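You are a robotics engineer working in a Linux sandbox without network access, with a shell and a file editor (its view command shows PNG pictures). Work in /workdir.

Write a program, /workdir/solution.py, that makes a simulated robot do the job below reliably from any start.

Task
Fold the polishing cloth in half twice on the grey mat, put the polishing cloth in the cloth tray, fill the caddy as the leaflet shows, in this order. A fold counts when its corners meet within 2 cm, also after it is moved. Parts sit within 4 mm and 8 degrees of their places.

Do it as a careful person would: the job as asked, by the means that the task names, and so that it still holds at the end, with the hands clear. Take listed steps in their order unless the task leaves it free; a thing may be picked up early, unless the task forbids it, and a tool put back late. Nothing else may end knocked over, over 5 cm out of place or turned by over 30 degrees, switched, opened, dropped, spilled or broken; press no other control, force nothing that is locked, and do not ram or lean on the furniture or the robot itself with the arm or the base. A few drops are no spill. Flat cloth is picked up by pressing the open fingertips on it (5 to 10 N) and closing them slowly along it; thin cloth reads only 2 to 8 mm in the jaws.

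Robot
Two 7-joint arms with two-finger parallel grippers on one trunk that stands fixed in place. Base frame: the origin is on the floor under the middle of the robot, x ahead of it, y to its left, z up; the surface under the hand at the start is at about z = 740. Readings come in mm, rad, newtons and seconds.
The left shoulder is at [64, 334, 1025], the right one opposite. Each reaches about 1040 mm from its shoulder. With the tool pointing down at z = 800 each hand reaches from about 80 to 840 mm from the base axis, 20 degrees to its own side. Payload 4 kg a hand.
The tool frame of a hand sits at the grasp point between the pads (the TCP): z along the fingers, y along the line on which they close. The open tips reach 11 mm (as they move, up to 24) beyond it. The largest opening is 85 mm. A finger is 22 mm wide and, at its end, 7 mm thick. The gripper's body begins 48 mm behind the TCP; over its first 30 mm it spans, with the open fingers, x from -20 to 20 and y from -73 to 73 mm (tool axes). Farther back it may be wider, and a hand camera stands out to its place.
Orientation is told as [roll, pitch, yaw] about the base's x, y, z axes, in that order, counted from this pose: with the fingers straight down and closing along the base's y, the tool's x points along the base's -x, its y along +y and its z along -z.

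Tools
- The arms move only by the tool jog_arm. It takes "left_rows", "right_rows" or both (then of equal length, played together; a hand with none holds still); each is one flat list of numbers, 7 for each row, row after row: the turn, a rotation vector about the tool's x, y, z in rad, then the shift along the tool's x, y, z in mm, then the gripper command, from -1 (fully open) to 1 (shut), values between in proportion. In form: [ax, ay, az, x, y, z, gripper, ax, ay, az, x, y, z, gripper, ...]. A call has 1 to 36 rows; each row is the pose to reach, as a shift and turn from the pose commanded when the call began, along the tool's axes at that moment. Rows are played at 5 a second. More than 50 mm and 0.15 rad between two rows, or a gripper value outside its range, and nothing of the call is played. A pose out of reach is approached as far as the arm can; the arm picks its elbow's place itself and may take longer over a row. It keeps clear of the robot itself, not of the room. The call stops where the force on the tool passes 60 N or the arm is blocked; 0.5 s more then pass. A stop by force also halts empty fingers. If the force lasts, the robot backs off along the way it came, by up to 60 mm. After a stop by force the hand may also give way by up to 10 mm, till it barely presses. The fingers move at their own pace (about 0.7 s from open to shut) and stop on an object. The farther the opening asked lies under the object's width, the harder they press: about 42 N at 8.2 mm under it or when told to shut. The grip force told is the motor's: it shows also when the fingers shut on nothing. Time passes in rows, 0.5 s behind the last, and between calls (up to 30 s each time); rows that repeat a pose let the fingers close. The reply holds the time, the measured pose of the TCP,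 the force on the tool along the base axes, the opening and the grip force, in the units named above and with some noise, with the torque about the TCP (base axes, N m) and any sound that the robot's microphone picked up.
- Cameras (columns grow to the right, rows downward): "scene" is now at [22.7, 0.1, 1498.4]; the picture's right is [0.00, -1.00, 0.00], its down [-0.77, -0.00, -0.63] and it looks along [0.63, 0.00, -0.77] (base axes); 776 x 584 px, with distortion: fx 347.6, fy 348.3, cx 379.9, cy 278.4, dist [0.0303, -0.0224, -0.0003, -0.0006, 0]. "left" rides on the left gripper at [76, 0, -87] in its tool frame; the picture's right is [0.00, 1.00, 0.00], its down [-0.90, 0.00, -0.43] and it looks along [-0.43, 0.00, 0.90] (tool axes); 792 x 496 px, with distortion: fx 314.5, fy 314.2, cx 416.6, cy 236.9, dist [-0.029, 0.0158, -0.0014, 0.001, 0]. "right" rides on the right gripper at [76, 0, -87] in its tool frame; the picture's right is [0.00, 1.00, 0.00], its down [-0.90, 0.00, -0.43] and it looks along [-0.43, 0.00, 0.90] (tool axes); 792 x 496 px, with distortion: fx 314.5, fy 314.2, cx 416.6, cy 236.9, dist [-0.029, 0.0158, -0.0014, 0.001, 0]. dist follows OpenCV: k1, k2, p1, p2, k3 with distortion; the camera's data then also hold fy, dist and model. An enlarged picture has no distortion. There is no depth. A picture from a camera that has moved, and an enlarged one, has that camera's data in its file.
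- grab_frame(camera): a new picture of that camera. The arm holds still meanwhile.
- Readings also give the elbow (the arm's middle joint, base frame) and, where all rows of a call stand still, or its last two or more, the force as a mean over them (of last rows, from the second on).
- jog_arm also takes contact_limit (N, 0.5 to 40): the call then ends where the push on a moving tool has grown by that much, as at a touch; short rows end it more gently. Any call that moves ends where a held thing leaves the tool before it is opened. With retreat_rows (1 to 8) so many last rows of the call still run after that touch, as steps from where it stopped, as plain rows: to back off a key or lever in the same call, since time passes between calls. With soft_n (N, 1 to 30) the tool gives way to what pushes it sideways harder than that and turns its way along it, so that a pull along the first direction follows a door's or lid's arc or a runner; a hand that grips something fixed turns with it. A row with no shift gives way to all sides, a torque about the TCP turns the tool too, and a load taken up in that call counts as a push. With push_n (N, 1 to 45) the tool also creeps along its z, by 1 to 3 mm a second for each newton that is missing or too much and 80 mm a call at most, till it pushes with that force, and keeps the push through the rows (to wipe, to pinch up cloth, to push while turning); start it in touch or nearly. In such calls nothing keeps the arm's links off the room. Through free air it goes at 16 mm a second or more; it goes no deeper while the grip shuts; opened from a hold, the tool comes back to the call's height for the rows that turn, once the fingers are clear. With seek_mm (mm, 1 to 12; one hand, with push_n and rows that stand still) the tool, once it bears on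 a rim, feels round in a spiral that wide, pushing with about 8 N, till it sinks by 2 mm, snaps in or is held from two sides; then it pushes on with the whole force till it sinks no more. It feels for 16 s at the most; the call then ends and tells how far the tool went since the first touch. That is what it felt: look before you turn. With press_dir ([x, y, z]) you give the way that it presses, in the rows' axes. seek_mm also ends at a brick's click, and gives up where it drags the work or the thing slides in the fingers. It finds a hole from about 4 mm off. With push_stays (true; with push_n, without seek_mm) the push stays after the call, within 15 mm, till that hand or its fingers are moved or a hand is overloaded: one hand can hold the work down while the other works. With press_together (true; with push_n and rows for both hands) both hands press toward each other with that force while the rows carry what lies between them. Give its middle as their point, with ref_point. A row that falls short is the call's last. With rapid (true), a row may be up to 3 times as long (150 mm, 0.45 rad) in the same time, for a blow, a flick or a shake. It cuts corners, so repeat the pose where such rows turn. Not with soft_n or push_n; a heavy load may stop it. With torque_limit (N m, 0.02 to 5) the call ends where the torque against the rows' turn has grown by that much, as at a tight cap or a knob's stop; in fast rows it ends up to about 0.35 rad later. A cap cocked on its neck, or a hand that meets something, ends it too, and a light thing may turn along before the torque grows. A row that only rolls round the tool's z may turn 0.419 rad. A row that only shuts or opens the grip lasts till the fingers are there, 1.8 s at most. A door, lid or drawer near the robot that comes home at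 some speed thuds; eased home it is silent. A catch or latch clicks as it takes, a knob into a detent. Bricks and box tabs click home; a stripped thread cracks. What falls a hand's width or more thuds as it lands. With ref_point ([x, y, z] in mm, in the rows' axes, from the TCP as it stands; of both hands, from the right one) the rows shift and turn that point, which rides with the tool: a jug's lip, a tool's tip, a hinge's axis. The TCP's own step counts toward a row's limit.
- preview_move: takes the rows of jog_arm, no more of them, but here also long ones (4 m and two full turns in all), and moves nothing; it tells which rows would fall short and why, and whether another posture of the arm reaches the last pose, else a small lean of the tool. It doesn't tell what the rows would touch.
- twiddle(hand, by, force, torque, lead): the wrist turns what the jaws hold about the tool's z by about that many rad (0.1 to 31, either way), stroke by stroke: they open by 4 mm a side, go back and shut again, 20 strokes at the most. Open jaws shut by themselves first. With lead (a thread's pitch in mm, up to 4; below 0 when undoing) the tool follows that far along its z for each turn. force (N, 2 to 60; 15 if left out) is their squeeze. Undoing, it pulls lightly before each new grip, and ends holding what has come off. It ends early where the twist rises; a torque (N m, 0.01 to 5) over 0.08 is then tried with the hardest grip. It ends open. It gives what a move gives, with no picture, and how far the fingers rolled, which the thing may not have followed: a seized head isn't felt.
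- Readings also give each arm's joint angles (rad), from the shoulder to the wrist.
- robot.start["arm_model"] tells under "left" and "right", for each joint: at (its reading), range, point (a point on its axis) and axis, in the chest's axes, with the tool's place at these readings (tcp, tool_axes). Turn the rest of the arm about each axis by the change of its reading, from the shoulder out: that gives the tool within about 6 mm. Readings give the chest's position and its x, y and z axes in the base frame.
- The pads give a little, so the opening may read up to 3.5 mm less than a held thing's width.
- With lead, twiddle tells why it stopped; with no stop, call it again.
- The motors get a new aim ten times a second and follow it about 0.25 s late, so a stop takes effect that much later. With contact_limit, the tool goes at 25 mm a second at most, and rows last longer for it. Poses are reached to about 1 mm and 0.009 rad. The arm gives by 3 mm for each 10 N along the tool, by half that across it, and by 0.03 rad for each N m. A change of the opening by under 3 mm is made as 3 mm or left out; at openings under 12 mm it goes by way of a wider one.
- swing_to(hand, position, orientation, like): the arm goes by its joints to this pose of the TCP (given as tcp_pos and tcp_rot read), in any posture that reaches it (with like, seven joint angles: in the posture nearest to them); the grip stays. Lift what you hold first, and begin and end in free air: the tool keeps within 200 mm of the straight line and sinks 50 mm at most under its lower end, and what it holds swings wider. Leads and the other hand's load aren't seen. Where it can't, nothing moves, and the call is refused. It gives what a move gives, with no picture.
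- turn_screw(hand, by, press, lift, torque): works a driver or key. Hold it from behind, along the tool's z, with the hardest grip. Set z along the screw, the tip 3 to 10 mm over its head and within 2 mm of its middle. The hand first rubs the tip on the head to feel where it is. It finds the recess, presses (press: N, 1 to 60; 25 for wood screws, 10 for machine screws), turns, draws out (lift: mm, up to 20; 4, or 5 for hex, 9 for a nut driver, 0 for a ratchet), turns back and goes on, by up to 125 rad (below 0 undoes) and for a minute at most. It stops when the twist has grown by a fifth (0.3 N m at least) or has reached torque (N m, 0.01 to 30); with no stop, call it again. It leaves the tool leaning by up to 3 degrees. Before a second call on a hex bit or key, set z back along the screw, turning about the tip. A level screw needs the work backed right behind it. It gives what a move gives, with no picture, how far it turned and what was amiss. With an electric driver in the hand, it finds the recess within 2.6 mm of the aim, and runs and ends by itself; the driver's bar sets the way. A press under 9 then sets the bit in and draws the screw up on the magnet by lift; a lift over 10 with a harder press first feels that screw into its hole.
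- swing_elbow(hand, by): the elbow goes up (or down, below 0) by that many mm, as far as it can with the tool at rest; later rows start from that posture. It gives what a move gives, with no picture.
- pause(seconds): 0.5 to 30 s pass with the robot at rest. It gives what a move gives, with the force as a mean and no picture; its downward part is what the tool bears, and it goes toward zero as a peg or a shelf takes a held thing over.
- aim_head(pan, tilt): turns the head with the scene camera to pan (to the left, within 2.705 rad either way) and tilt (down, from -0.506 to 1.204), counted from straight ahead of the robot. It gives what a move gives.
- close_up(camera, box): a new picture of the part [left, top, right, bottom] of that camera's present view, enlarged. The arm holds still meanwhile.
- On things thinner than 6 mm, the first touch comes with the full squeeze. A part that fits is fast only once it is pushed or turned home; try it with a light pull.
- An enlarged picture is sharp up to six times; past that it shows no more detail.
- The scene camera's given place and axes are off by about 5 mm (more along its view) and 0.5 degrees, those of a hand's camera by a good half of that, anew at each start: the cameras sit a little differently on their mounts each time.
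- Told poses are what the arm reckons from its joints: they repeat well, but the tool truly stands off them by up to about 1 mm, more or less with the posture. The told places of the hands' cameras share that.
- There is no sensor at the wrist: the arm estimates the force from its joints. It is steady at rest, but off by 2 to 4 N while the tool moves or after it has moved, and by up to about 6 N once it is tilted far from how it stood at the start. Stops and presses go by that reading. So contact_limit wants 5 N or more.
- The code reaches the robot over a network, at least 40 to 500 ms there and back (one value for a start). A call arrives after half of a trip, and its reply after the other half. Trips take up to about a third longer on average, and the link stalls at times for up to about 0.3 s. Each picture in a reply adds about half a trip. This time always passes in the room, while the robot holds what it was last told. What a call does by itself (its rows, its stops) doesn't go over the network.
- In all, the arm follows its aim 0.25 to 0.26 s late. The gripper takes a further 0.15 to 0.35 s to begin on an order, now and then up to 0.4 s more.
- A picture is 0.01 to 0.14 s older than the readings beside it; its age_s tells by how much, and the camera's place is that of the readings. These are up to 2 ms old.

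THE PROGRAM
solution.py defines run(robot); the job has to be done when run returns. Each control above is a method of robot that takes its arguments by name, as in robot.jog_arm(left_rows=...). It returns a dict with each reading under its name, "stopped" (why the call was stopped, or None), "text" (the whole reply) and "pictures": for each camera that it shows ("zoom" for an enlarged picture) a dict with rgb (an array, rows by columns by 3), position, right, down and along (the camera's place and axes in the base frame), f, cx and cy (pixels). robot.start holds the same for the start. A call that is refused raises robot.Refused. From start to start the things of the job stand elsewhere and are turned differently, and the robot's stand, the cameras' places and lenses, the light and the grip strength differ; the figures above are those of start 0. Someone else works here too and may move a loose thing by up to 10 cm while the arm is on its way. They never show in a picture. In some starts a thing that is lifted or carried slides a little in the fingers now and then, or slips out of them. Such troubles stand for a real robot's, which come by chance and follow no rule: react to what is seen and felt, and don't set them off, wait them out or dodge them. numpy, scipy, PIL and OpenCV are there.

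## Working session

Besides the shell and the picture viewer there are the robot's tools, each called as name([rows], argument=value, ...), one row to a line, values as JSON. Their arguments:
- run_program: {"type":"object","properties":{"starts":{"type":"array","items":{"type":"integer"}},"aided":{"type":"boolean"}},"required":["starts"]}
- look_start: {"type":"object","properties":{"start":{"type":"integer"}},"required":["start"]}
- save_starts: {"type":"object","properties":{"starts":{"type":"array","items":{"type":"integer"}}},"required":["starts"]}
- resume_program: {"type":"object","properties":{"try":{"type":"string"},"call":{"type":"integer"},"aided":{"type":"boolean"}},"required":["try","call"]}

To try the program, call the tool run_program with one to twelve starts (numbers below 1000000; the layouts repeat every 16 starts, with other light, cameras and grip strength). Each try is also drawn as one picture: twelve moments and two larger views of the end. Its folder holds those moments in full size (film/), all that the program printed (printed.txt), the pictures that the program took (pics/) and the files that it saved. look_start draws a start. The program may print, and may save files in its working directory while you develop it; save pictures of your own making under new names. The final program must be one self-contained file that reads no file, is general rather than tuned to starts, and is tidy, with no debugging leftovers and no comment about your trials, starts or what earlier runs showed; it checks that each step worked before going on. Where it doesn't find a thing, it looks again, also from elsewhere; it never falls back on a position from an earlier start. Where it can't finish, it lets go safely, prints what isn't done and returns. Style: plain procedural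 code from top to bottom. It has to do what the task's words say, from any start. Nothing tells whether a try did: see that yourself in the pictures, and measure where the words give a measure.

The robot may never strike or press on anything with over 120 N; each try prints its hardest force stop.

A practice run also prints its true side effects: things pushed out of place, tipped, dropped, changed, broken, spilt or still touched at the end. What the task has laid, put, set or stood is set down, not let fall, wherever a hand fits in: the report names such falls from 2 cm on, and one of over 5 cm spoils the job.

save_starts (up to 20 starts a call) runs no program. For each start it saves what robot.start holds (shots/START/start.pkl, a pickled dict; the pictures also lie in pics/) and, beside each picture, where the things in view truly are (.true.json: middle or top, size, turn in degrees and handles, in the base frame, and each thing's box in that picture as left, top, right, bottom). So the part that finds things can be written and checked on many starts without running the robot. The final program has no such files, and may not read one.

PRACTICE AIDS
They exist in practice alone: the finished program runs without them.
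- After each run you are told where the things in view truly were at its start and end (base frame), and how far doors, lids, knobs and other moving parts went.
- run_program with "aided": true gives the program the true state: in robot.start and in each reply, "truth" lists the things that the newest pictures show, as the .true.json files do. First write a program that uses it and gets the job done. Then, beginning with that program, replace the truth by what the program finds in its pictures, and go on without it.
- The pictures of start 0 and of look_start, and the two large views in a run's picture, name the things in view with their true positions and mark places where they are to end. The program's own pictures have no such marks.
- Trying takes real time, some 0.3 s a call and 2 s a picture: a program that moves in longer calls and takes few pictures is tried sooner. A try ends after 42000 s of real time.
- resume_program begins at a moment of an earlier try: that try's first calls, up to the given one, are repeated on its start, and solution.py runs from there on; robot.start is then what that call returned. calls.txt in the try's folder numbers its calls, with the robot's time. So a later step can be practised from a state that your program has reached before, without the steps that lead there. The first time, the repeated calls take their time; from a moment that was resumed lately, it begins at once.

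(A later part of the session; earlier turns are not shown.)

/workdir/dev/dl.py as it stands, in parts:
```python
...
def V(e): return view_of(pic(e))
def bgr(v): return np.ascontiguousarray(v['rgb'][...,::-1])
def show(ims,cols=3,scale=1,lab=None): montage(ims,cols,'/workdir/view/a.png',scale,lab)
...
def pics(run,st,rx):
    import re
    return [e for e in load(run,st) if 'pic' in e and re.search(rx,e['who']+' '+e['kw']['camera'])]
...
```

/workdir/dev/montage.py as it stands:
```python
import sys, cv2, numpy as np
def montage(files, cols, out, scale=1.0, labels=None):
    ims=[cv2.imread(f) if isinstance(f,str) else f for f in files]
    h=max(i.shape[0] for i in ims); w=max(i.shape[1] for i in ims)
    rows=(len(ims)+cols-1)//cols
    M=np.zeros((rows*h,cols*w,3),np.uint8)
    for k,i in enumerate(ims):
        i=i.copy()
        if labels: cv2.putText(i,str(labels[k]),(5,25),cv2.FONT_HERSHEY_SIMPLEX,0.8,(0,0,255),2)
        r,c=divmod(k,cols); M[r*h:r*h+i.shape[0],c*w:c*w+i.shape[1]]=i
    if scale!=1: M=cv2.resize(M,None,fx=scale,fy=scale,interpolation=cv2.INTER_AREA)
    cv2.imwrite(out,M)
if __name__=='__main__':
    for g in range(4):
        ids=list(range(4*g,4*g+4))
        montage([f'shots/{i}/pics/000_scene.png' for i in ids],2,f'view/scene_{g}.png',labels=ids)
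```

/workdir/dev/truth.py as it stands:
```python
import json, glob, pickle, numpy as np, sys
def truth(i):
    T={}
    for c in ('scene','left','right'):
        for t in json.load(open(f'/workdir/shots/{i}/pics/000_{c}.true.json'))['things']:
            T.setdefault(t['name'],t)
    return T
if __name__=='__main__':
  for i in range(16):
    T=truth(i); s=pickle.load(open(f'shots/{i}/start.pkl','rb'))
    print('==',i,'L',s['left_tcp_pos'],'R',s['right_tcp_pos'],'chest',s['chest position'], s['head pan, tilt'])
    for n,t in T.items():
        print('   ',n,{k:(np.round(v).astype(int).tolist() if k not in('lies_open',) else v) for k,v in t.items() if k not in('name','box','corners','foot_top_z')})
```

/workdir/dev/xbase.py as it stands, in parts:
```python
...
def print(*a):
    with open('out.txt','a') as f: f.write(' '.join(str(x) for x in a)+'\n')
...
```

```bash
cd /workdir; cat src/c_camera.py src/d_things.py; cat dev/fake.py dev/ed.py dev/dl.py
```

```text
# ---------------------------------------------------------------- cameras

def view_of(picture):
    return {"place": np.array(picture["position"], float), "f": picture["f"], "rgb": picture["rgb"],
            "axes": np.array([picture["right"], picture["down"], picture["along"]], float),
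            "centre": vec(picture["cx"], picture["cy"])}


def project(view, points):
    d = (points - view["place"]) @ view["axes"].T
    return view["centre"] + view["f"] * d[..., :2] / np.maximum(d[..., 2:], 10)


def unproject(view, pixels, z):
    """Where the rays through these pixels meet the level z."""
    d = (np.asarray(pixels, float) - view["centre"]) / view["f"]
    rays = d @ view["axes"][:2] + view["axes"][2]
    return view["place"] + rays * (z - view["place"][2]) / np.minimum(rays[..., 2:], -1e-3)


def sample(view, image, points):
    pixels = project(view, points).astype(np.float32)
    return cv2.remap(image, pixels[..., 0], pixels[..., 1], cv2.INTER_LINEAR, borderMode=cv2.BORDER_REPLICATE)


def grid(xs, ys, z):
    return np.stack(np.broadcast_arrays(xs[:, None], ys[None, :], z), axis=-1)


def corrected(view, fix):
    """The view with its camera shifted and turned (in its own axes) to where it truly sits."""
    return dict(view, place=view["place"] + fix[:3] @ view["axes"],
                axes=Rotation.from_rotvec(fix[3:]).as_matrix() @ view["axes"])


def look(camera, centre, radius):
    """An enlarged picture of the ball round centre, with its colours balanced on what is grey."""
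    whole = state["cameras"][camera]
    if camera != "scene":
        p, R = pose(camera)
        whole = dict(whole, place=p + R @ whole["place"], axes=whole["axes"] @ R.T)
    size = vec(*whole["rgb"].shape[1::-1])
    reach = radius * whole["f"] / max((centre - whole["place"]) @ whole["axes"][2], 1)
    half = size / 2 * np.clip(2 * reach / size[1], 1 / 6, 1)
    middle = np.clip(project(whole, centre), half, size - half)
    box = [int(v) for v in (*(middle - half), *(middle + half))]
    picture = state["robot"].close_up(camera=camera, box=box)["pictures"]["zoom"]
    return develop(corrected(view_of(picture), state["fix"][camera]))


def develop(view):
    rgb = cv2.GaussianBlur(view["rgb"].astype(np.float32) + 4, (0, 0), 0.8)
    few = rgb[::6, ::6].reshape(-1, 3)
    grey = few[(few.min(axis=1) > 0.72 * few.max(axis=1)) & (few.min(axis=1) > 70)]
    rgb /= np.median(grey, axis=0) if len(grey) > 50 else 150
    hue, saturation, value = cv2.split(cv2.cvtColor(rgb, cv2.COLOR_RGB2HSV))
    return dict(view, hue=hue, saturation=saturation, value=value, tone=np.log(rgb.min(axis=2)))


def evidence(view, colour):
    """For each pixel, from -1 to 1, whether it has that colour; 0 where it is too dark to tell."""
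    hue, spread, saturation = COLOURS[colour]
    near = (spread - np.abs((view["hue"] - hue + 180) % 360 - 180)) / 5
    sure = np.clip((view["value"] - 0.25) / 0.15, 0, 1)
    return np.clip(np.minimum(near, (view["saturation"] - saturation) / 0.1), -1, 1) * sure


def blobs(mask, bridge=1):
    """The pixels (column, row) of each patch of a mask, the largest first."""
    joined = cv2.dilate(mask.astype(np.uint8), np.ones((bridge, bridge), np.uint8))
    _, labels, stats, _ = cv2.connectedComponentsWithStats(joined)
    found = [np.argwhere((labels == k) & mask)[:, ::-1] for k in 1 + np.argsort(-stats[1:, 4])[:10]]
    return sorted((pixels for pixels in found if len(pixels) > 25), key=len, reverse=True)


def best_fit(score, guess, steps):
    """The numbers near guess that give the highest score, and that score."""
    guess, steps = np.array(guess, float), np.array(steps, float)
    for size in (1.0, -0.3):
        start = np.vstack([np.zeros(len(guess)), size * np.eye(len(guess))])
        fit = minimize(lambda q: -score(guess + q * steps), start[0], method="Nelder-Mead",
                       options={"initial_simplex": start, "xatol": 0.02, "fatol": 1e9, "maxfev": 250})
        guess = guess + fit.x * steps
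    return guess, -fit.fun


def contrast(view, image, points, outward, reach):
    """From -1 to 1, how much darker the picture is just outside these edge points than inside."""
    steps = (reach * 0.45 ** np.arange(4))[:, None, None] * outward
    drop = sample(view, image, points - steps) - sample(view, image, points + steps)
    return float(np.mean(np.tanh(drop / 0.25)))


def calibrate_hand_camera(hand):
    """Find where the camera truly sits from the edges of the open fingers against the mat."""
    p, R = pose(hand)
    state["fix"][hand] = np.zeros(6)
    view = look(hand, p + 4 * R[:, 2], 36)
    edges = [((x, side * OPEN / 2, 11), (0, 0, -1)) for side in (1, -1) for x in np.linspace(-6, 6, 12)]
    edges += [((-11, side * OPEN / 2, z), (1, 0, 0)) for side in (1, -1) for z in np.linspace(-12, 5, 12)]
    points, inward = np.swapaxes(edges, 0, 1) @ R.T
    image, shifts = np.log(view["value"]), [np.zeros(3), 6 * Z, -6 * Z, 4 * Y, -4 * Y]
    for reach in (14, 3):
        def score(shift):
            return contrast(corrected(view, vec(*shift, 0, 0, 0)), image, p + points, inward, reach) - (norm(shift) / 60) ** 2
        shift, quality = max((best_fit(score, shift, [reach / 5] * 3) for shift in shifts), key=lambda fit: fit[1])
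        shifts = [shift]
    note('handcal', hand, shift, quality) #dbg
    state["fix"][hand] = vec(*shift, 0, 0, 0)
    return quality > 0.4


# ---------------------------------------------------------------- finding the things

def axes_along(axis):
    """A rotation whose z lies along axis."""
    x = unit(np.cross(axis, Y if abs(axis[1]) < 0.8 else Z))
    return np.column_stack([x, np.cross(axis, x), axis])


def rings(profile):
    turn = np.linspace(0, 2 * np.pi, 20, endpoint=False)
    return np.vstack([np.column_stack([r * np.cos(turn), r * np.sin(turn), h + 0 * turn]) for h, r in profile])


def rounded(half_x, half_y, radius, z):
    turn = np.concatenate([np.linspace(k, k + 1, 4) for k in range(4)]) * np.pi / 2
    signs = np.repeat([(1, 1), (-1, 1), (-1, -1), (1, -1)], 4, axis=0)
    flat = signs * vec(half_x - radius, half_y - radius) + radius * np.column_stack([np.cos(turn), np.sin(turn)])
    return np.column_stack([flat, np.full(16, z)])


def matcher(view, colour, pieces, pixels, margin, area=np.inf, floor=0.0):
    """A score from 0 to 1 for how well a model, put at a place and turned, covers a patch of its colour.

    The model is a row of convex pieces along its z, each coloured, black, white or of no sure shade.
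    """
    low = np.maximum(pixels.min(axis=0) - margin, 0).astype(int)
    high = (pixels.max(axis=0) + margin).astype(int)
    window = np.s_[low[1]:high[1], low[0]:high[0]]
    own, value = evidence(view, colour)[window], view["value"][window]
    dark = np.clip((0.65 - value) / 0.15, -1, 1) * (own < 0.3)
    white = np.clip((value - 1.1) / 0.15, -1, 1) * (own < 0)
    shades = ("background", "colour", "black", "white", "unsure")
    gains = np.stack([0 * own, own, 0.4 * dark, 0.2 * white, 0.4 * np.maximum(own, 0)]).astype(np.float32)
    shrink = min(1.0, 200 / max(own.shape))
    gains = np.stack([cv2.resize(gain, None, fx=shrink, fy=shrink, interpolation=cv2.INTER_AREA) for gain in gains])
    total = np.clip(np.maximum(gains[1], 0).sum(), floor * shrink ** 2, area * shrink ** 2) + 1

    def score(place, R):
        canvas = np.zeros(gains.shape[1:], np.uint8)
        facing = (view["place"] - place) @ R[:, 2] > 50
        for shade, points in pieces if facing else pieces[::-1]:
            outline = (project(view, place + points @ R.T) - low + 0.5) * shrink - 0.5
            hull = cv2.convexHull(np.clip(outline * 16, -3e4, 3e4).astype(np.int32))
            cv2.fillConvexPoly(canvas, hull, shades.index(shade), shift=4)
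        return float(np.take_along_axis(gains, canvas[None], 0).sum() / total)
    return score


def part_matcher(view, name, pixels, scale, **limits):
    pieces = [(shade, rings(profile)) for shade, profile in PARTS[name]["shape"]]
    score = matcher(view, PARTS[name]["colour"], pieces, pixels, 45 * scale, **limits)
    return lambda foot, axis: score(foot, axes_along(axis))


def lying(name, x, y, angle):
    """The foot and axis of a part that lies on its side with its grip at x, y."""
    part = PARTS[name]
    axis = unit(heading(angle) + part["slope"] * Z)
    return vec(x, y, TABLE + part["width"] / 2) - part["middle"] * axis, axis


def on_mat(p, margin=0.0):
    """Whether a place is on the mat and not behind the leaflet."""
    eye, (left, right) = state["cameras"]["scene"]["place"], state["leaflet"]
    hidden = all(np.cross(unit(level(b - a)), p - a)[2] > -max(margin, 0) for a, b in ((left, right), (eye, right), (left, eye)))
    return not hidden and p[0] > state["front"] + margin and state["wall"] + margin < p[1] < state["wall"] + MAT[1]


def over_caddy(p, margin):
    middle, angle = state["caddy"]
    return np.all(np.abs((level(p) - level(middle)) @ spin(Z, angle))[:2] < vec(*CADDY[:2]) / 2 + margin)


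def find_part(view, name):
    """The part's foot and axis, standing or lying, or None if the view doesn't show it."""
    part, best = PARTS[name], (0.35, None)
    middle = unproject(view, np.array(view["rgb"].shape[1::-1]) / 2, TABLE + 40)
    bridge = int(30 * view["f"] / norm(middle - view["place"])) if part["label"] else 3
    for pixels in blobs(evidence(view, part["colour"]) > 0.3, bridge):
        if pixels.min() < 1 or np.any(pixels + 2 > view["rgb"].shape[1::-1]):
            continue
        centre = (pixels.min(axis=0) + pixels.max(axis=0)) / 2
        upright_at, flat_at = (unproject(view, centre, TABLE + z) for z in (part["middle"], part["width"] / 2))
        scale = view["f"] / ((upright_at - view["place"]) @ view["axes"][2])
        share = len(pixels) / scale ** 2 / (part["width"] * 2 * part["middle"])
        if not on_mat(upright_at, -25) or not 0.15 < share < 1.8 or np.abs(flat_at - state["tray"]).max() < TRAY[0] / 2:
            continue
        score = part_matcher(view, name, pixels, scale, area=1.1 * len(pixels))
        fits = []
        for z in (TABLE, TABLE + CADDY[2]) if over_caddy(upright_at, 35) else (TABLE,):
            q, quality = best_fit(lambda q: score(level(q, z), Z), unproject(view, centre, z + part["middle"])[:2], (5, 5))
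            if z == TABLE or over_caddy(q, 0):
                fits.append((quality + 0.03, (level(q, z), Z)))
        angle = max(np.arange(24) * np.pi / 12, key=lambda angle: score(*lying(name, *flat_at[:2], angle)))
        for flip in (0, np.pi):
            q, quality = best_fit(lambda q: score(*lying(name, *q)), (*flat_at[:2], angle + flip), (4, 4, 0.1))
            foot, axis = lying(name, *q)
            if min(foot[1], (foot + 2 * part["middle"] * axis)[1]) > state["wall"] - 8:
                fits.append((quality, (foot, axis)))
        note('part', name, upright_at, *[fit[0] for fit in fits]) #dbg
        best = max([best] + fits, key=lambda fit: fit[0])
    return best[1]


def search(view, points, outward, z, depths, angles):
    """The place, within these depths of the mat, and the turn at which a bright shape's edges show best."""
    xs, ys = state["front"] + np.arange(-100, 700, 4), state["wall"] + np.arange(-100, 1000, 4)
    cells = grid(xs, ys, z)
    slopes = np.gradient(cv2.GaussianBlur(sample(view, view["tone"], cells), (0, 0), 0.7))
    pixels = project(view, cells)
    shown = np.all((pixels > 0) & (pixels < view["rgb"].shape[1::-1]), axis=-1)
    spectra = rfft2(shown * np.array(slopes) / (np.hypot(*slopes) + 0.04))
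    allowed = (cells[..., 0] > state["front"] + depths[0]) & (cells[..., 0] < state["front"] + depths[1])
    guesses = []
    for angle in angles:
        turn, stencil = spin(Z, angle).T, np.zeros((2, len(xs), len(ys)), np.float32)
        rows, columns, _ = np.round(points @ turn / 4).astype(int).T
        stencil[:, rows, columns] = -(outward @ turn).T[:2]
        response = allowed * irfft2(np.sum(spectra * rfft2(stencil).conj(), axis=0), stencil.shape[1:])
        guesses.append((response.max(), cells.reshape(-1, 3)[response.argmax()], angle))
    return max(guesses, key=lambda guess: guess[0])[1:]


def caddy_edges():
    """Points on the edges of the caddy's top and its empty holes, and the ways off the top from them."""
    edges = [(vec(x, s * CADDY[1] / 2, 0), s * Y) for s in (1, -1) for x in np.linspace(-92, 92, 32)]
    edges += [(vec(s * CADDY[0] / 2, y, 0), s * X) for s in (1, -1) for y in np.linspace(-20, 20, 10)]
    for centre, diameter in (part["hole"] for name, part in PARTS.items() if name not in state["seated"]):
        edges += [(centre * X + heading(a) * diameter / 2, -heading(a)) for a in np.arange(24) * np.pi / 12]
    return np.swapaxes(edges, 0, 1)


def fit_caddy(view, middle, angle):
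    """Match the caddy's edges near a guess. Returns its place and how well they match."""
    points, outward = caddy_edges()

    def score(q, reach):
        turn = spin(Z, q[2]).T
        return contrast(view, view["tone"], level(q, TABLE + CADDY[2]) + points @ turn, outward @ turn, reach)

    q = (*middle[:2], angle)
    for reach in (7, 2):
        q, quality = best_fit(lambda q: score(q, reach), q, (reach / 3, reach / 3, reach / 200))
    note('caddy', q, quality) #dbg
    return (level(q, TABLE + CADDY[2]), q[2]), quality


def find_caddy(view):
    """The middle of the caddy's top and the bearing of its largest hole, or None."""
    fits, angles = [], np.arange(-45, 45) * np.pi / 45
    if "caddy" in state:
        fits.append(fit_caddy(view, *state["caddy"]))
        angles = state["caddy"][1] + (angles[25:66] if state["seated"] else angles)
    if not fits or fits[0][1] < 0.42:
        fits.append(fit_caddy(view, *search(view, *caddy_edges(), TABLE + CADDY[2], (0, 520), angles)))
    place, quality = max(fits, key=lambda fit: fit[1])
    return place if quality > 0.25 and on_mat(place[0]) and norm(place[0] - state.get("caddy", place)[0]) < 160 else None


def find_tray(view):
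    """The middle of the blue tray on the mat and its turn, or None."""
    pieces = [("colour", np.vstack([rounded(TRAY[0] / 2, TRAY[0] / 2, 10, z) for z in (0, TRAY[1])]))]
    for pixels in blobs(evidence(view, "blue") > 0.3, 5)[:3]:
        (x, y), sides, _ = cv2.minAreaRect(unproject(view, pixels, TABLE + TRAY[1] / 2)[:, :2].astype(np.float32))
        if all(0.85 < side / TRAY[0] < 1.25 for side in sides):
            score = matcher(view, "blue", pieces, pixels, 20)
            q, quality = best_fit(lambda q: score(vec(*q[:2], TABLE), spin(Z, q[2])), (x, y, 0), (4, 4, 0.03))
            note('tray', q, quality) #dbg
            return vec(*q[:2], TABLE), q[2]
    return None


def find_bounds(view, tray):
    """Note the table's front edge, the wall on the right and the foot of the leaflet."""
    def edge(places, saturation):
        return places[np.argmax(np.median(np.gradient(saturation, axis=0), axis=1))]

    xs = tray[0] - np.arange(TRAY[0] / 2 + 15, 350)
    state["front"] = front = edge(xs, sample(view, view["saturation"], grid(xs, tray[1] - np.arange(0, 600, 5), TABLE)))
    xs, ys = front + np.r_[10:80:4, 380:650:8], tray[1] + np.arange(0, 250)
    state["wall"] = edge(ys, sample(view, view["saturation"], grid(xs, ys, TABLE)).T) - MAT[1]
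    foot = np.linspace(-0.5, 0.5, 90)[:, None] * LEAFLET * Y
    middle, angle = search(view, foot, np.tile(-X, (90, 1)), TABLE, (330, 620), np.arange(-0.4, 0.41, 0.015))
    state["leaflet"] = middle + spin(Z, angle) @ foot[-1], middle + spin(Z, angle) @ foot[0]
exec(open('/workdir/dev/dl.py').read())
import pickle,traceback
np.set_printoptions(precision=2,suppress=True,linewidth=200)
S=pickle.load(open('/workdir/shots/5/start.pkl','rb'))
FINE=('fold_again','take_near_side')
class Fake:
    class Refused(Exception): pass
    def __init__(s,F,E):
        s.t=0; s.seen=set(); s.calls=0; s.stats={}; s.g=dict.fromkeys(HANDS,85.); s.raised=0
        state.clear(); state.update(robot=s,arms=S['arm_model'],now={'chest position':S['chest position']},front=F,wall=E-675,parts={},seated=set(),tried=[],pinching=set(),held=None,tray=vec(F+215,E+115,740),origin=vec(np.clip(395,F+55,F+120),E-200,740),gap=dict(s.g))
        state['tray turn']=0.
        P={'left':vec(300,420,1000),'right':vec(215,-320,1000)}; s.q={h:posture(h,P[h],upright(X))[0] for h in HANDS}; s.aim={h:(P[h],upright(X)) for h in HANDS}
        for h in HANDS: s.ik(h,*s.aim[h],8)
        state['now']=s.reply(); state['aim']=dict(s.aim)
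    def ik(s,h,p,R,n=3):
        for _ in range(n):
            at,T,pts,ax=arm_at(h,s.q[h]); J=np.hstack([np.cross(ax,at-pts)/1000,ax]).T
            s.q[h]=s.q[h]+np.linalg.lstsq(J,np.append((p-at)/1000,turn_between(T,R)),rcond=.01)[0]
        return norm(arm_at(h,s.q[h])[0]-p)
    def reply(s):
        r={'chest position':S['chest position'],'stopped':None,'text':''}
        for h in HANDS:
            p,R=s.aim[h]; r.update({h+'_tcp_pos':p,h+'_tcp_rot':Rotation.from_matrix(R@TOOL_DOWN).as_euler('xyz'),h+'_joint angles':s.q[h],h+'_gripper_width':max(s.g[h],4),h+'_wrist_force':np.zeros(3),h+'_elbow':arm_at(h,s.q[h])[2][3]})
        return r
    def swing_elbow(s,hand,by):
        s.raised+=1; s.q[hand]=posture(hand,*s.aim[hand])[0]; s.ik(hand,*s.aim[hand],6); return s.reply()
    def jog_arm(s,**kw):
        who='<'.join([f.name+(str(f.lineno) if f.name in FINE else '') for f in traceback.extract_stack()[::-1] if f.name not in('jog_arm','move','carry','carry_abreast','pinch')][:2]).replace('<<module>','').replace('<<listcomp>','').replace('<<lambda>','')
        R_={h:np.reshape(kw[h+'_rows'],(-1,7)) for h in HANDS if h+'_rows' in kw}; A=dict(s.aim); n=len(next(iter(R_.values())))
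        s.calls+=1
        if kw.get('contact_limit')==5: n=6
        for i in range(n):
            st=s.stats.setdefault(who,dict(wall=999,lim=9,j4=9,j6=9,err=0,sep=999,dq=0,t=0)); st['t']+=.2; s.t+=.2; B={}
            for h in HANDS:
                if h in R_:
                    r=R_[h][i]; s.aim[h]=(A[h][0]+A[h][1]@r[3:6],A[h][1]@Rotation.from_rotvec(r[:3]).as_matrix()); s.g[h]=(1-r[6])*OPEN/2; q0=s.q[h].copy()
                    e=s.ik(h,*s.aim[h])
                    if e>1 or s.q[h][3]<0.12 or (JOINT_LIMIT-abs(s.q[h])).min()<0:
                        key=(who,h,s.calls)
                        if key not in s.seen: s.seen.add(key); print('   BAD',who,h,np.round(s.aim[h][0]-state['origin']),'z',s.aim[h][1][:,2],'x',s.aim[h][1][:,0],'q',s.q[h],'room',round(posture(h,*s.aim[h])[2],2),'e',round(e))
                        s.q[h]=posture(h,*s.aim[h])[0]; s.q[h][3]=max(s.q[h][3],.3)
                    st['err']=max(st['err'],e); st['dq']=max(st['dq'],abs(s.q[h]-q0).max())
                q=s.q[h]; pts=arm_at(h,q)[2]; st['lim']=min(st['lim'],(JOINT_LIMIT-abs(q)).min()); st['j4']=min(st['j4'],q[3]); st['j6']=min(st['j6'],q[5])
                o=hand_spheres(s.g[h]); o[:,:3]=s.aim[h][0]+o[:,:3]@s.aim[h][1].T
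                B[h]=np.vstack([o,np.column_stack([np.linspace(pts[5],pts[3],6),np.full(6,48)])])
                if h=='right': st['wall']=min(st['wall'],(B[h][:,1]-B[h][:,3]).min()-state['wall'])
            D=cdist(B['left'][:,:3],B['right'][:,:3])-B['left'][:,3:]-B['right'][:,3]; Wr=[15,16,17]+list(range(20,26))
            if D.min()<st['sep']: st['at']=(*np.unravel_index(D.argmin(),D.shape),i,n)
            st['sep']=min(st['sep'],D.min()); st['wr']=min(st.get('wr',999),D[np.ix_(Wr,Wr)].min())
        s.t+=.9; r=s.reply()
        if kw.get('contact_limit')==5: r['stopped']='x'
        return r
def poly(*c):
    c=[spot(*p) for p in c]; return np.vstack([np.linspace(a,b,int(norm(b-a)),endpoint=False) for a,b in zip(c,c[1:]+c[:1])])
def note(*a): pass
def snap(*a): pass
def find_tray_again(): pass
Q=[]
def cloth_outline(c,r): return Q.pop(0) if len(Q)>1 else Q[0]
def report(all_):
    for w in dict.fromkeys(w for a in all_ for w in a[1]):
        ex=lambda k:(max if k in('err','dq','t') else min)((a[1][w][k],a[0]) for a in all_ if w in a[1])
        if ex('wall')[0]<70 or ex('lim')[0]<.2 or ex('j6')[0]<.2 or ex('sep')[0]<60: print(w.ljust(22),' '.join(f"{k}={ex(k)[0]:.2f}@{ex(k)[1]}" for k in ('wall','lim','j6','wr','sep')),[int(x) for x in dict(all_)[ex('sep')[1]][w]['at']])
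if __name__=='__main__':
    all_=[]; look=lambda *a:0
    for F,E in ((253,135),(303,185),(353,185),(353,135),(353,85),(403,185),(403,135),(453,85)):
        f=Fake(F,E); state['origin'][1]=E-200; sq=poly((0,157),(300,157),(300,-157),(0,-157)); strip=poly((0,157),(164,157),(164,-157),(0,-157))
        d=F+55-state['origin'][0]
        Q[:]=[poly((45+d,-45),(60+d,20),(160+d,110),(270+d,-20),(230+d,-80)),poly((10,-100),(200,130),(200,-130)),poly((60,70),(200,130),(200,-130)),sq]
        spread(); t1=f.t; fold_once(); Q[:]=[strip]; smooth({h:(spot(0,157*SIDE[h]),unit(X-SIDE[h]*Y)) for h in HANDS},2); step_aside(*HANDS); t2=f.t
        for v in eval(sys.argv[1]): c,al,ba,de=fold_again(*v)
        smooth({'right':(c+10*X,Y)},4); smooth({'right':(c+132*X,Y)},4); step_aside('right')
        Q[:]=[poly((0,3),(164,3),(164,-157),(0,-157))]; t3=f.t; put_in_tray(); all_.append((f'{F}/{E}',f.stats)); print(F,E,f.raised,round(t1),round(t2),round(t3),round(f.t))
    report(all_)
def ed(f,*pairs):
    p='/workdir/src/'+f; s=open(p).read()
    for a,b in zip(pairs[::2],pairs[1::2]):
        if isinstance(a,tuple):
            i=s.index(a[0]); j=s.index(a[1],i) if a[1] else len(s); s=s[:i]+b+s[j:]
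        else:
            assert a in s, (f,a); s=s.replace(a,b)
    open(p,'w').write(s)
import sys,importlib; sys.path.insert(0,'/workdir'); sys.path.insert(0,'/workdir/dev')
import glob
exec(''.join(open(f).read() for f in sorted(glob.glob('/workdir/src/[a-y]_*.py'))),globals())
from logs import load,starts,pic,tr
from montage import montage
from truth import truth
def note(*a): print(*[np.round(x,2) if isinstance(x,(float,np.ndarray)) else x for x in a])
def V(e): return view_of(pic(e))
def bgr(v): return np.ascontiguousarray(v['rgb'][...,::-1])
def show(ims,cols=3,scale=1,lab=None): montage(ims,cols,'/workdir/view/a.png',scale,lab)
def VV(e):
    v=V(e); f=e.get('fix',{}).get(e['kw']['camera'])
    return develop(corrected(v,f) if f is not None else v)
def pics(run,st,rx):
    import re
    return [e for e in load(run,st) if 'pic' in e and re.search(rx,e['who']+' '+e['kw']['camera'])]
def over(v,name,foot,axis,im=None,col=(255,0,255)):
    im=bgr(v).copy() if im is None else im
    for sh,pr in PARTS[name]['shape']:
        cv2.polylines(im,[cv2.convexHull((project(v,foot+rings(pr)@axes_along(axis).T)*16).astype(np.int32))],True,col,1,cv2.LINE_AA,4)
    return im
def world(st):
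    T=truth(st%16); m=vec(*T['grey mat']['top']); state.update(front=m[0]-345,wall=m[1]-458,seated=set(),tried=[],parts={})
    state['leaflet']=vec(m[0]+120,m[1]+35,740),vec(m[0]+120,m[1]-365,740); state['cameras']={'scene':{'place':vec(23,0,1498)}}
    return T
```

```bash
cd /workdir; for d in runs/017_start* runs/018_start*; do if grep -q '^E1' $d/out.txt; then echo "== $d"; grep -E '^(E1|K (fold2|ironed2|tray)|V |FAILED)' $d/out.txt | cut -c1-150; fi; done
```

```text
== runs/017_start679
E1 [5,-9,4] [-1,-2,12]
E1 [-10,1,0] [-40,9,-7]
V 70 0 0.70 44 0
V lowered
K fold2 [[11,-149,17],[15,-173,6],[-30,-156,1],[-8,-169,23]] 44.00 48
K ironed2 [[-2,-161,10],[14,-174,1],[-30,-157,1],[-23,-184,10]] 38.00 47
K tray [[59,276,14],[80,234,12],[23,280,5],[48,237,17]] 45.00 74
== runs/017_start779
E1 [-4,-17,7] [1,1,18]
E1 [-10,-13,2] [-28,-2,-4]
V 20 16 0.75 44 0
K fold2 [[67,-60,8],[-11,-168,5],[-42,-160,1],[-34,-165,20]] 32.00 148
FAILED second 8 bad fold 2
== runs/017_start798
E1 [-9,-6,6] [1,5,6]
E1 [-9,-4,2] [3,9,0]
V 45 16 0.60 44 0
K fold2 [[-1,-157,23],[-6,-140,7],[-5,-155,4],[31,-122,27]] 30.00 54
K ironed2 [[-5,-178,2],[-3,-142,3],[-4,-156,3],[31,-132,30]] 30.00 65
K tray [[87,235,19],[82,264,14],[75,249,8],[120,282,33]] 41.00 61
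== runs/017_start806
E1 [1,-7,2] [-2,-1,4]
E1 [3,-10,2] [-3,-1,2]
V 32 16 0.60 44 1
K fold2 [[26,-167,22],[15,-181,3],[11,-180,5],[37,-186,15]] 23.00 28
K ironed2 [[27,-187,17],[15,-181,2],[11,-180,4],[34,-194,9]] 23.00 27
K tray [[47,253,19],[37,240,8],[36,240,10],[56,233,16]] 37.00 22
```

```bash
cd /workdir; cat > dev/q16.py <<'E'
exec(open('/workdir/dev/dl.py').read())
ims=[];lab=[]
for st in (806,798):
    P=pics('017',st,'corner_shots|third')
    print([(e['n'],e['kw']['camera']) for e in P])
    for e in [P[i] for i in (1,2,7,9,10,11) if i<len(P)]:
        ims.append(cv2.resize(bgr(V(e)),(480,300))); lab.append(f"{st} {e['n']} {e['kw']['camera']}")
show(ims,3,1,lab)
E
python3 dev/q16.py
```

```text
[(103, 'scene'), (104, 'left'), (105, 'right'), (110, 'scene'), (111, 'left'), (112, 'right'), (134, 'scene'), (135, 'right'), (143, 'scene'), (144, 'right'), (145, 'scene'), (146, 'scene'), (154, 'scene'), (156, 'left'), (158, 'scene')]
[(125, 'scene'), (126, 'left'), (127, 'right'), (132, 'scene'), (133, 'left'), (134, 'right'), (150, 'scene'), (151, 'right'), (159, 'scene'), (160, 'right'), (161, 'scene'), (162, 'scene'), (170, 'scene'), (172, 'left'), (174, 'scene')]
```

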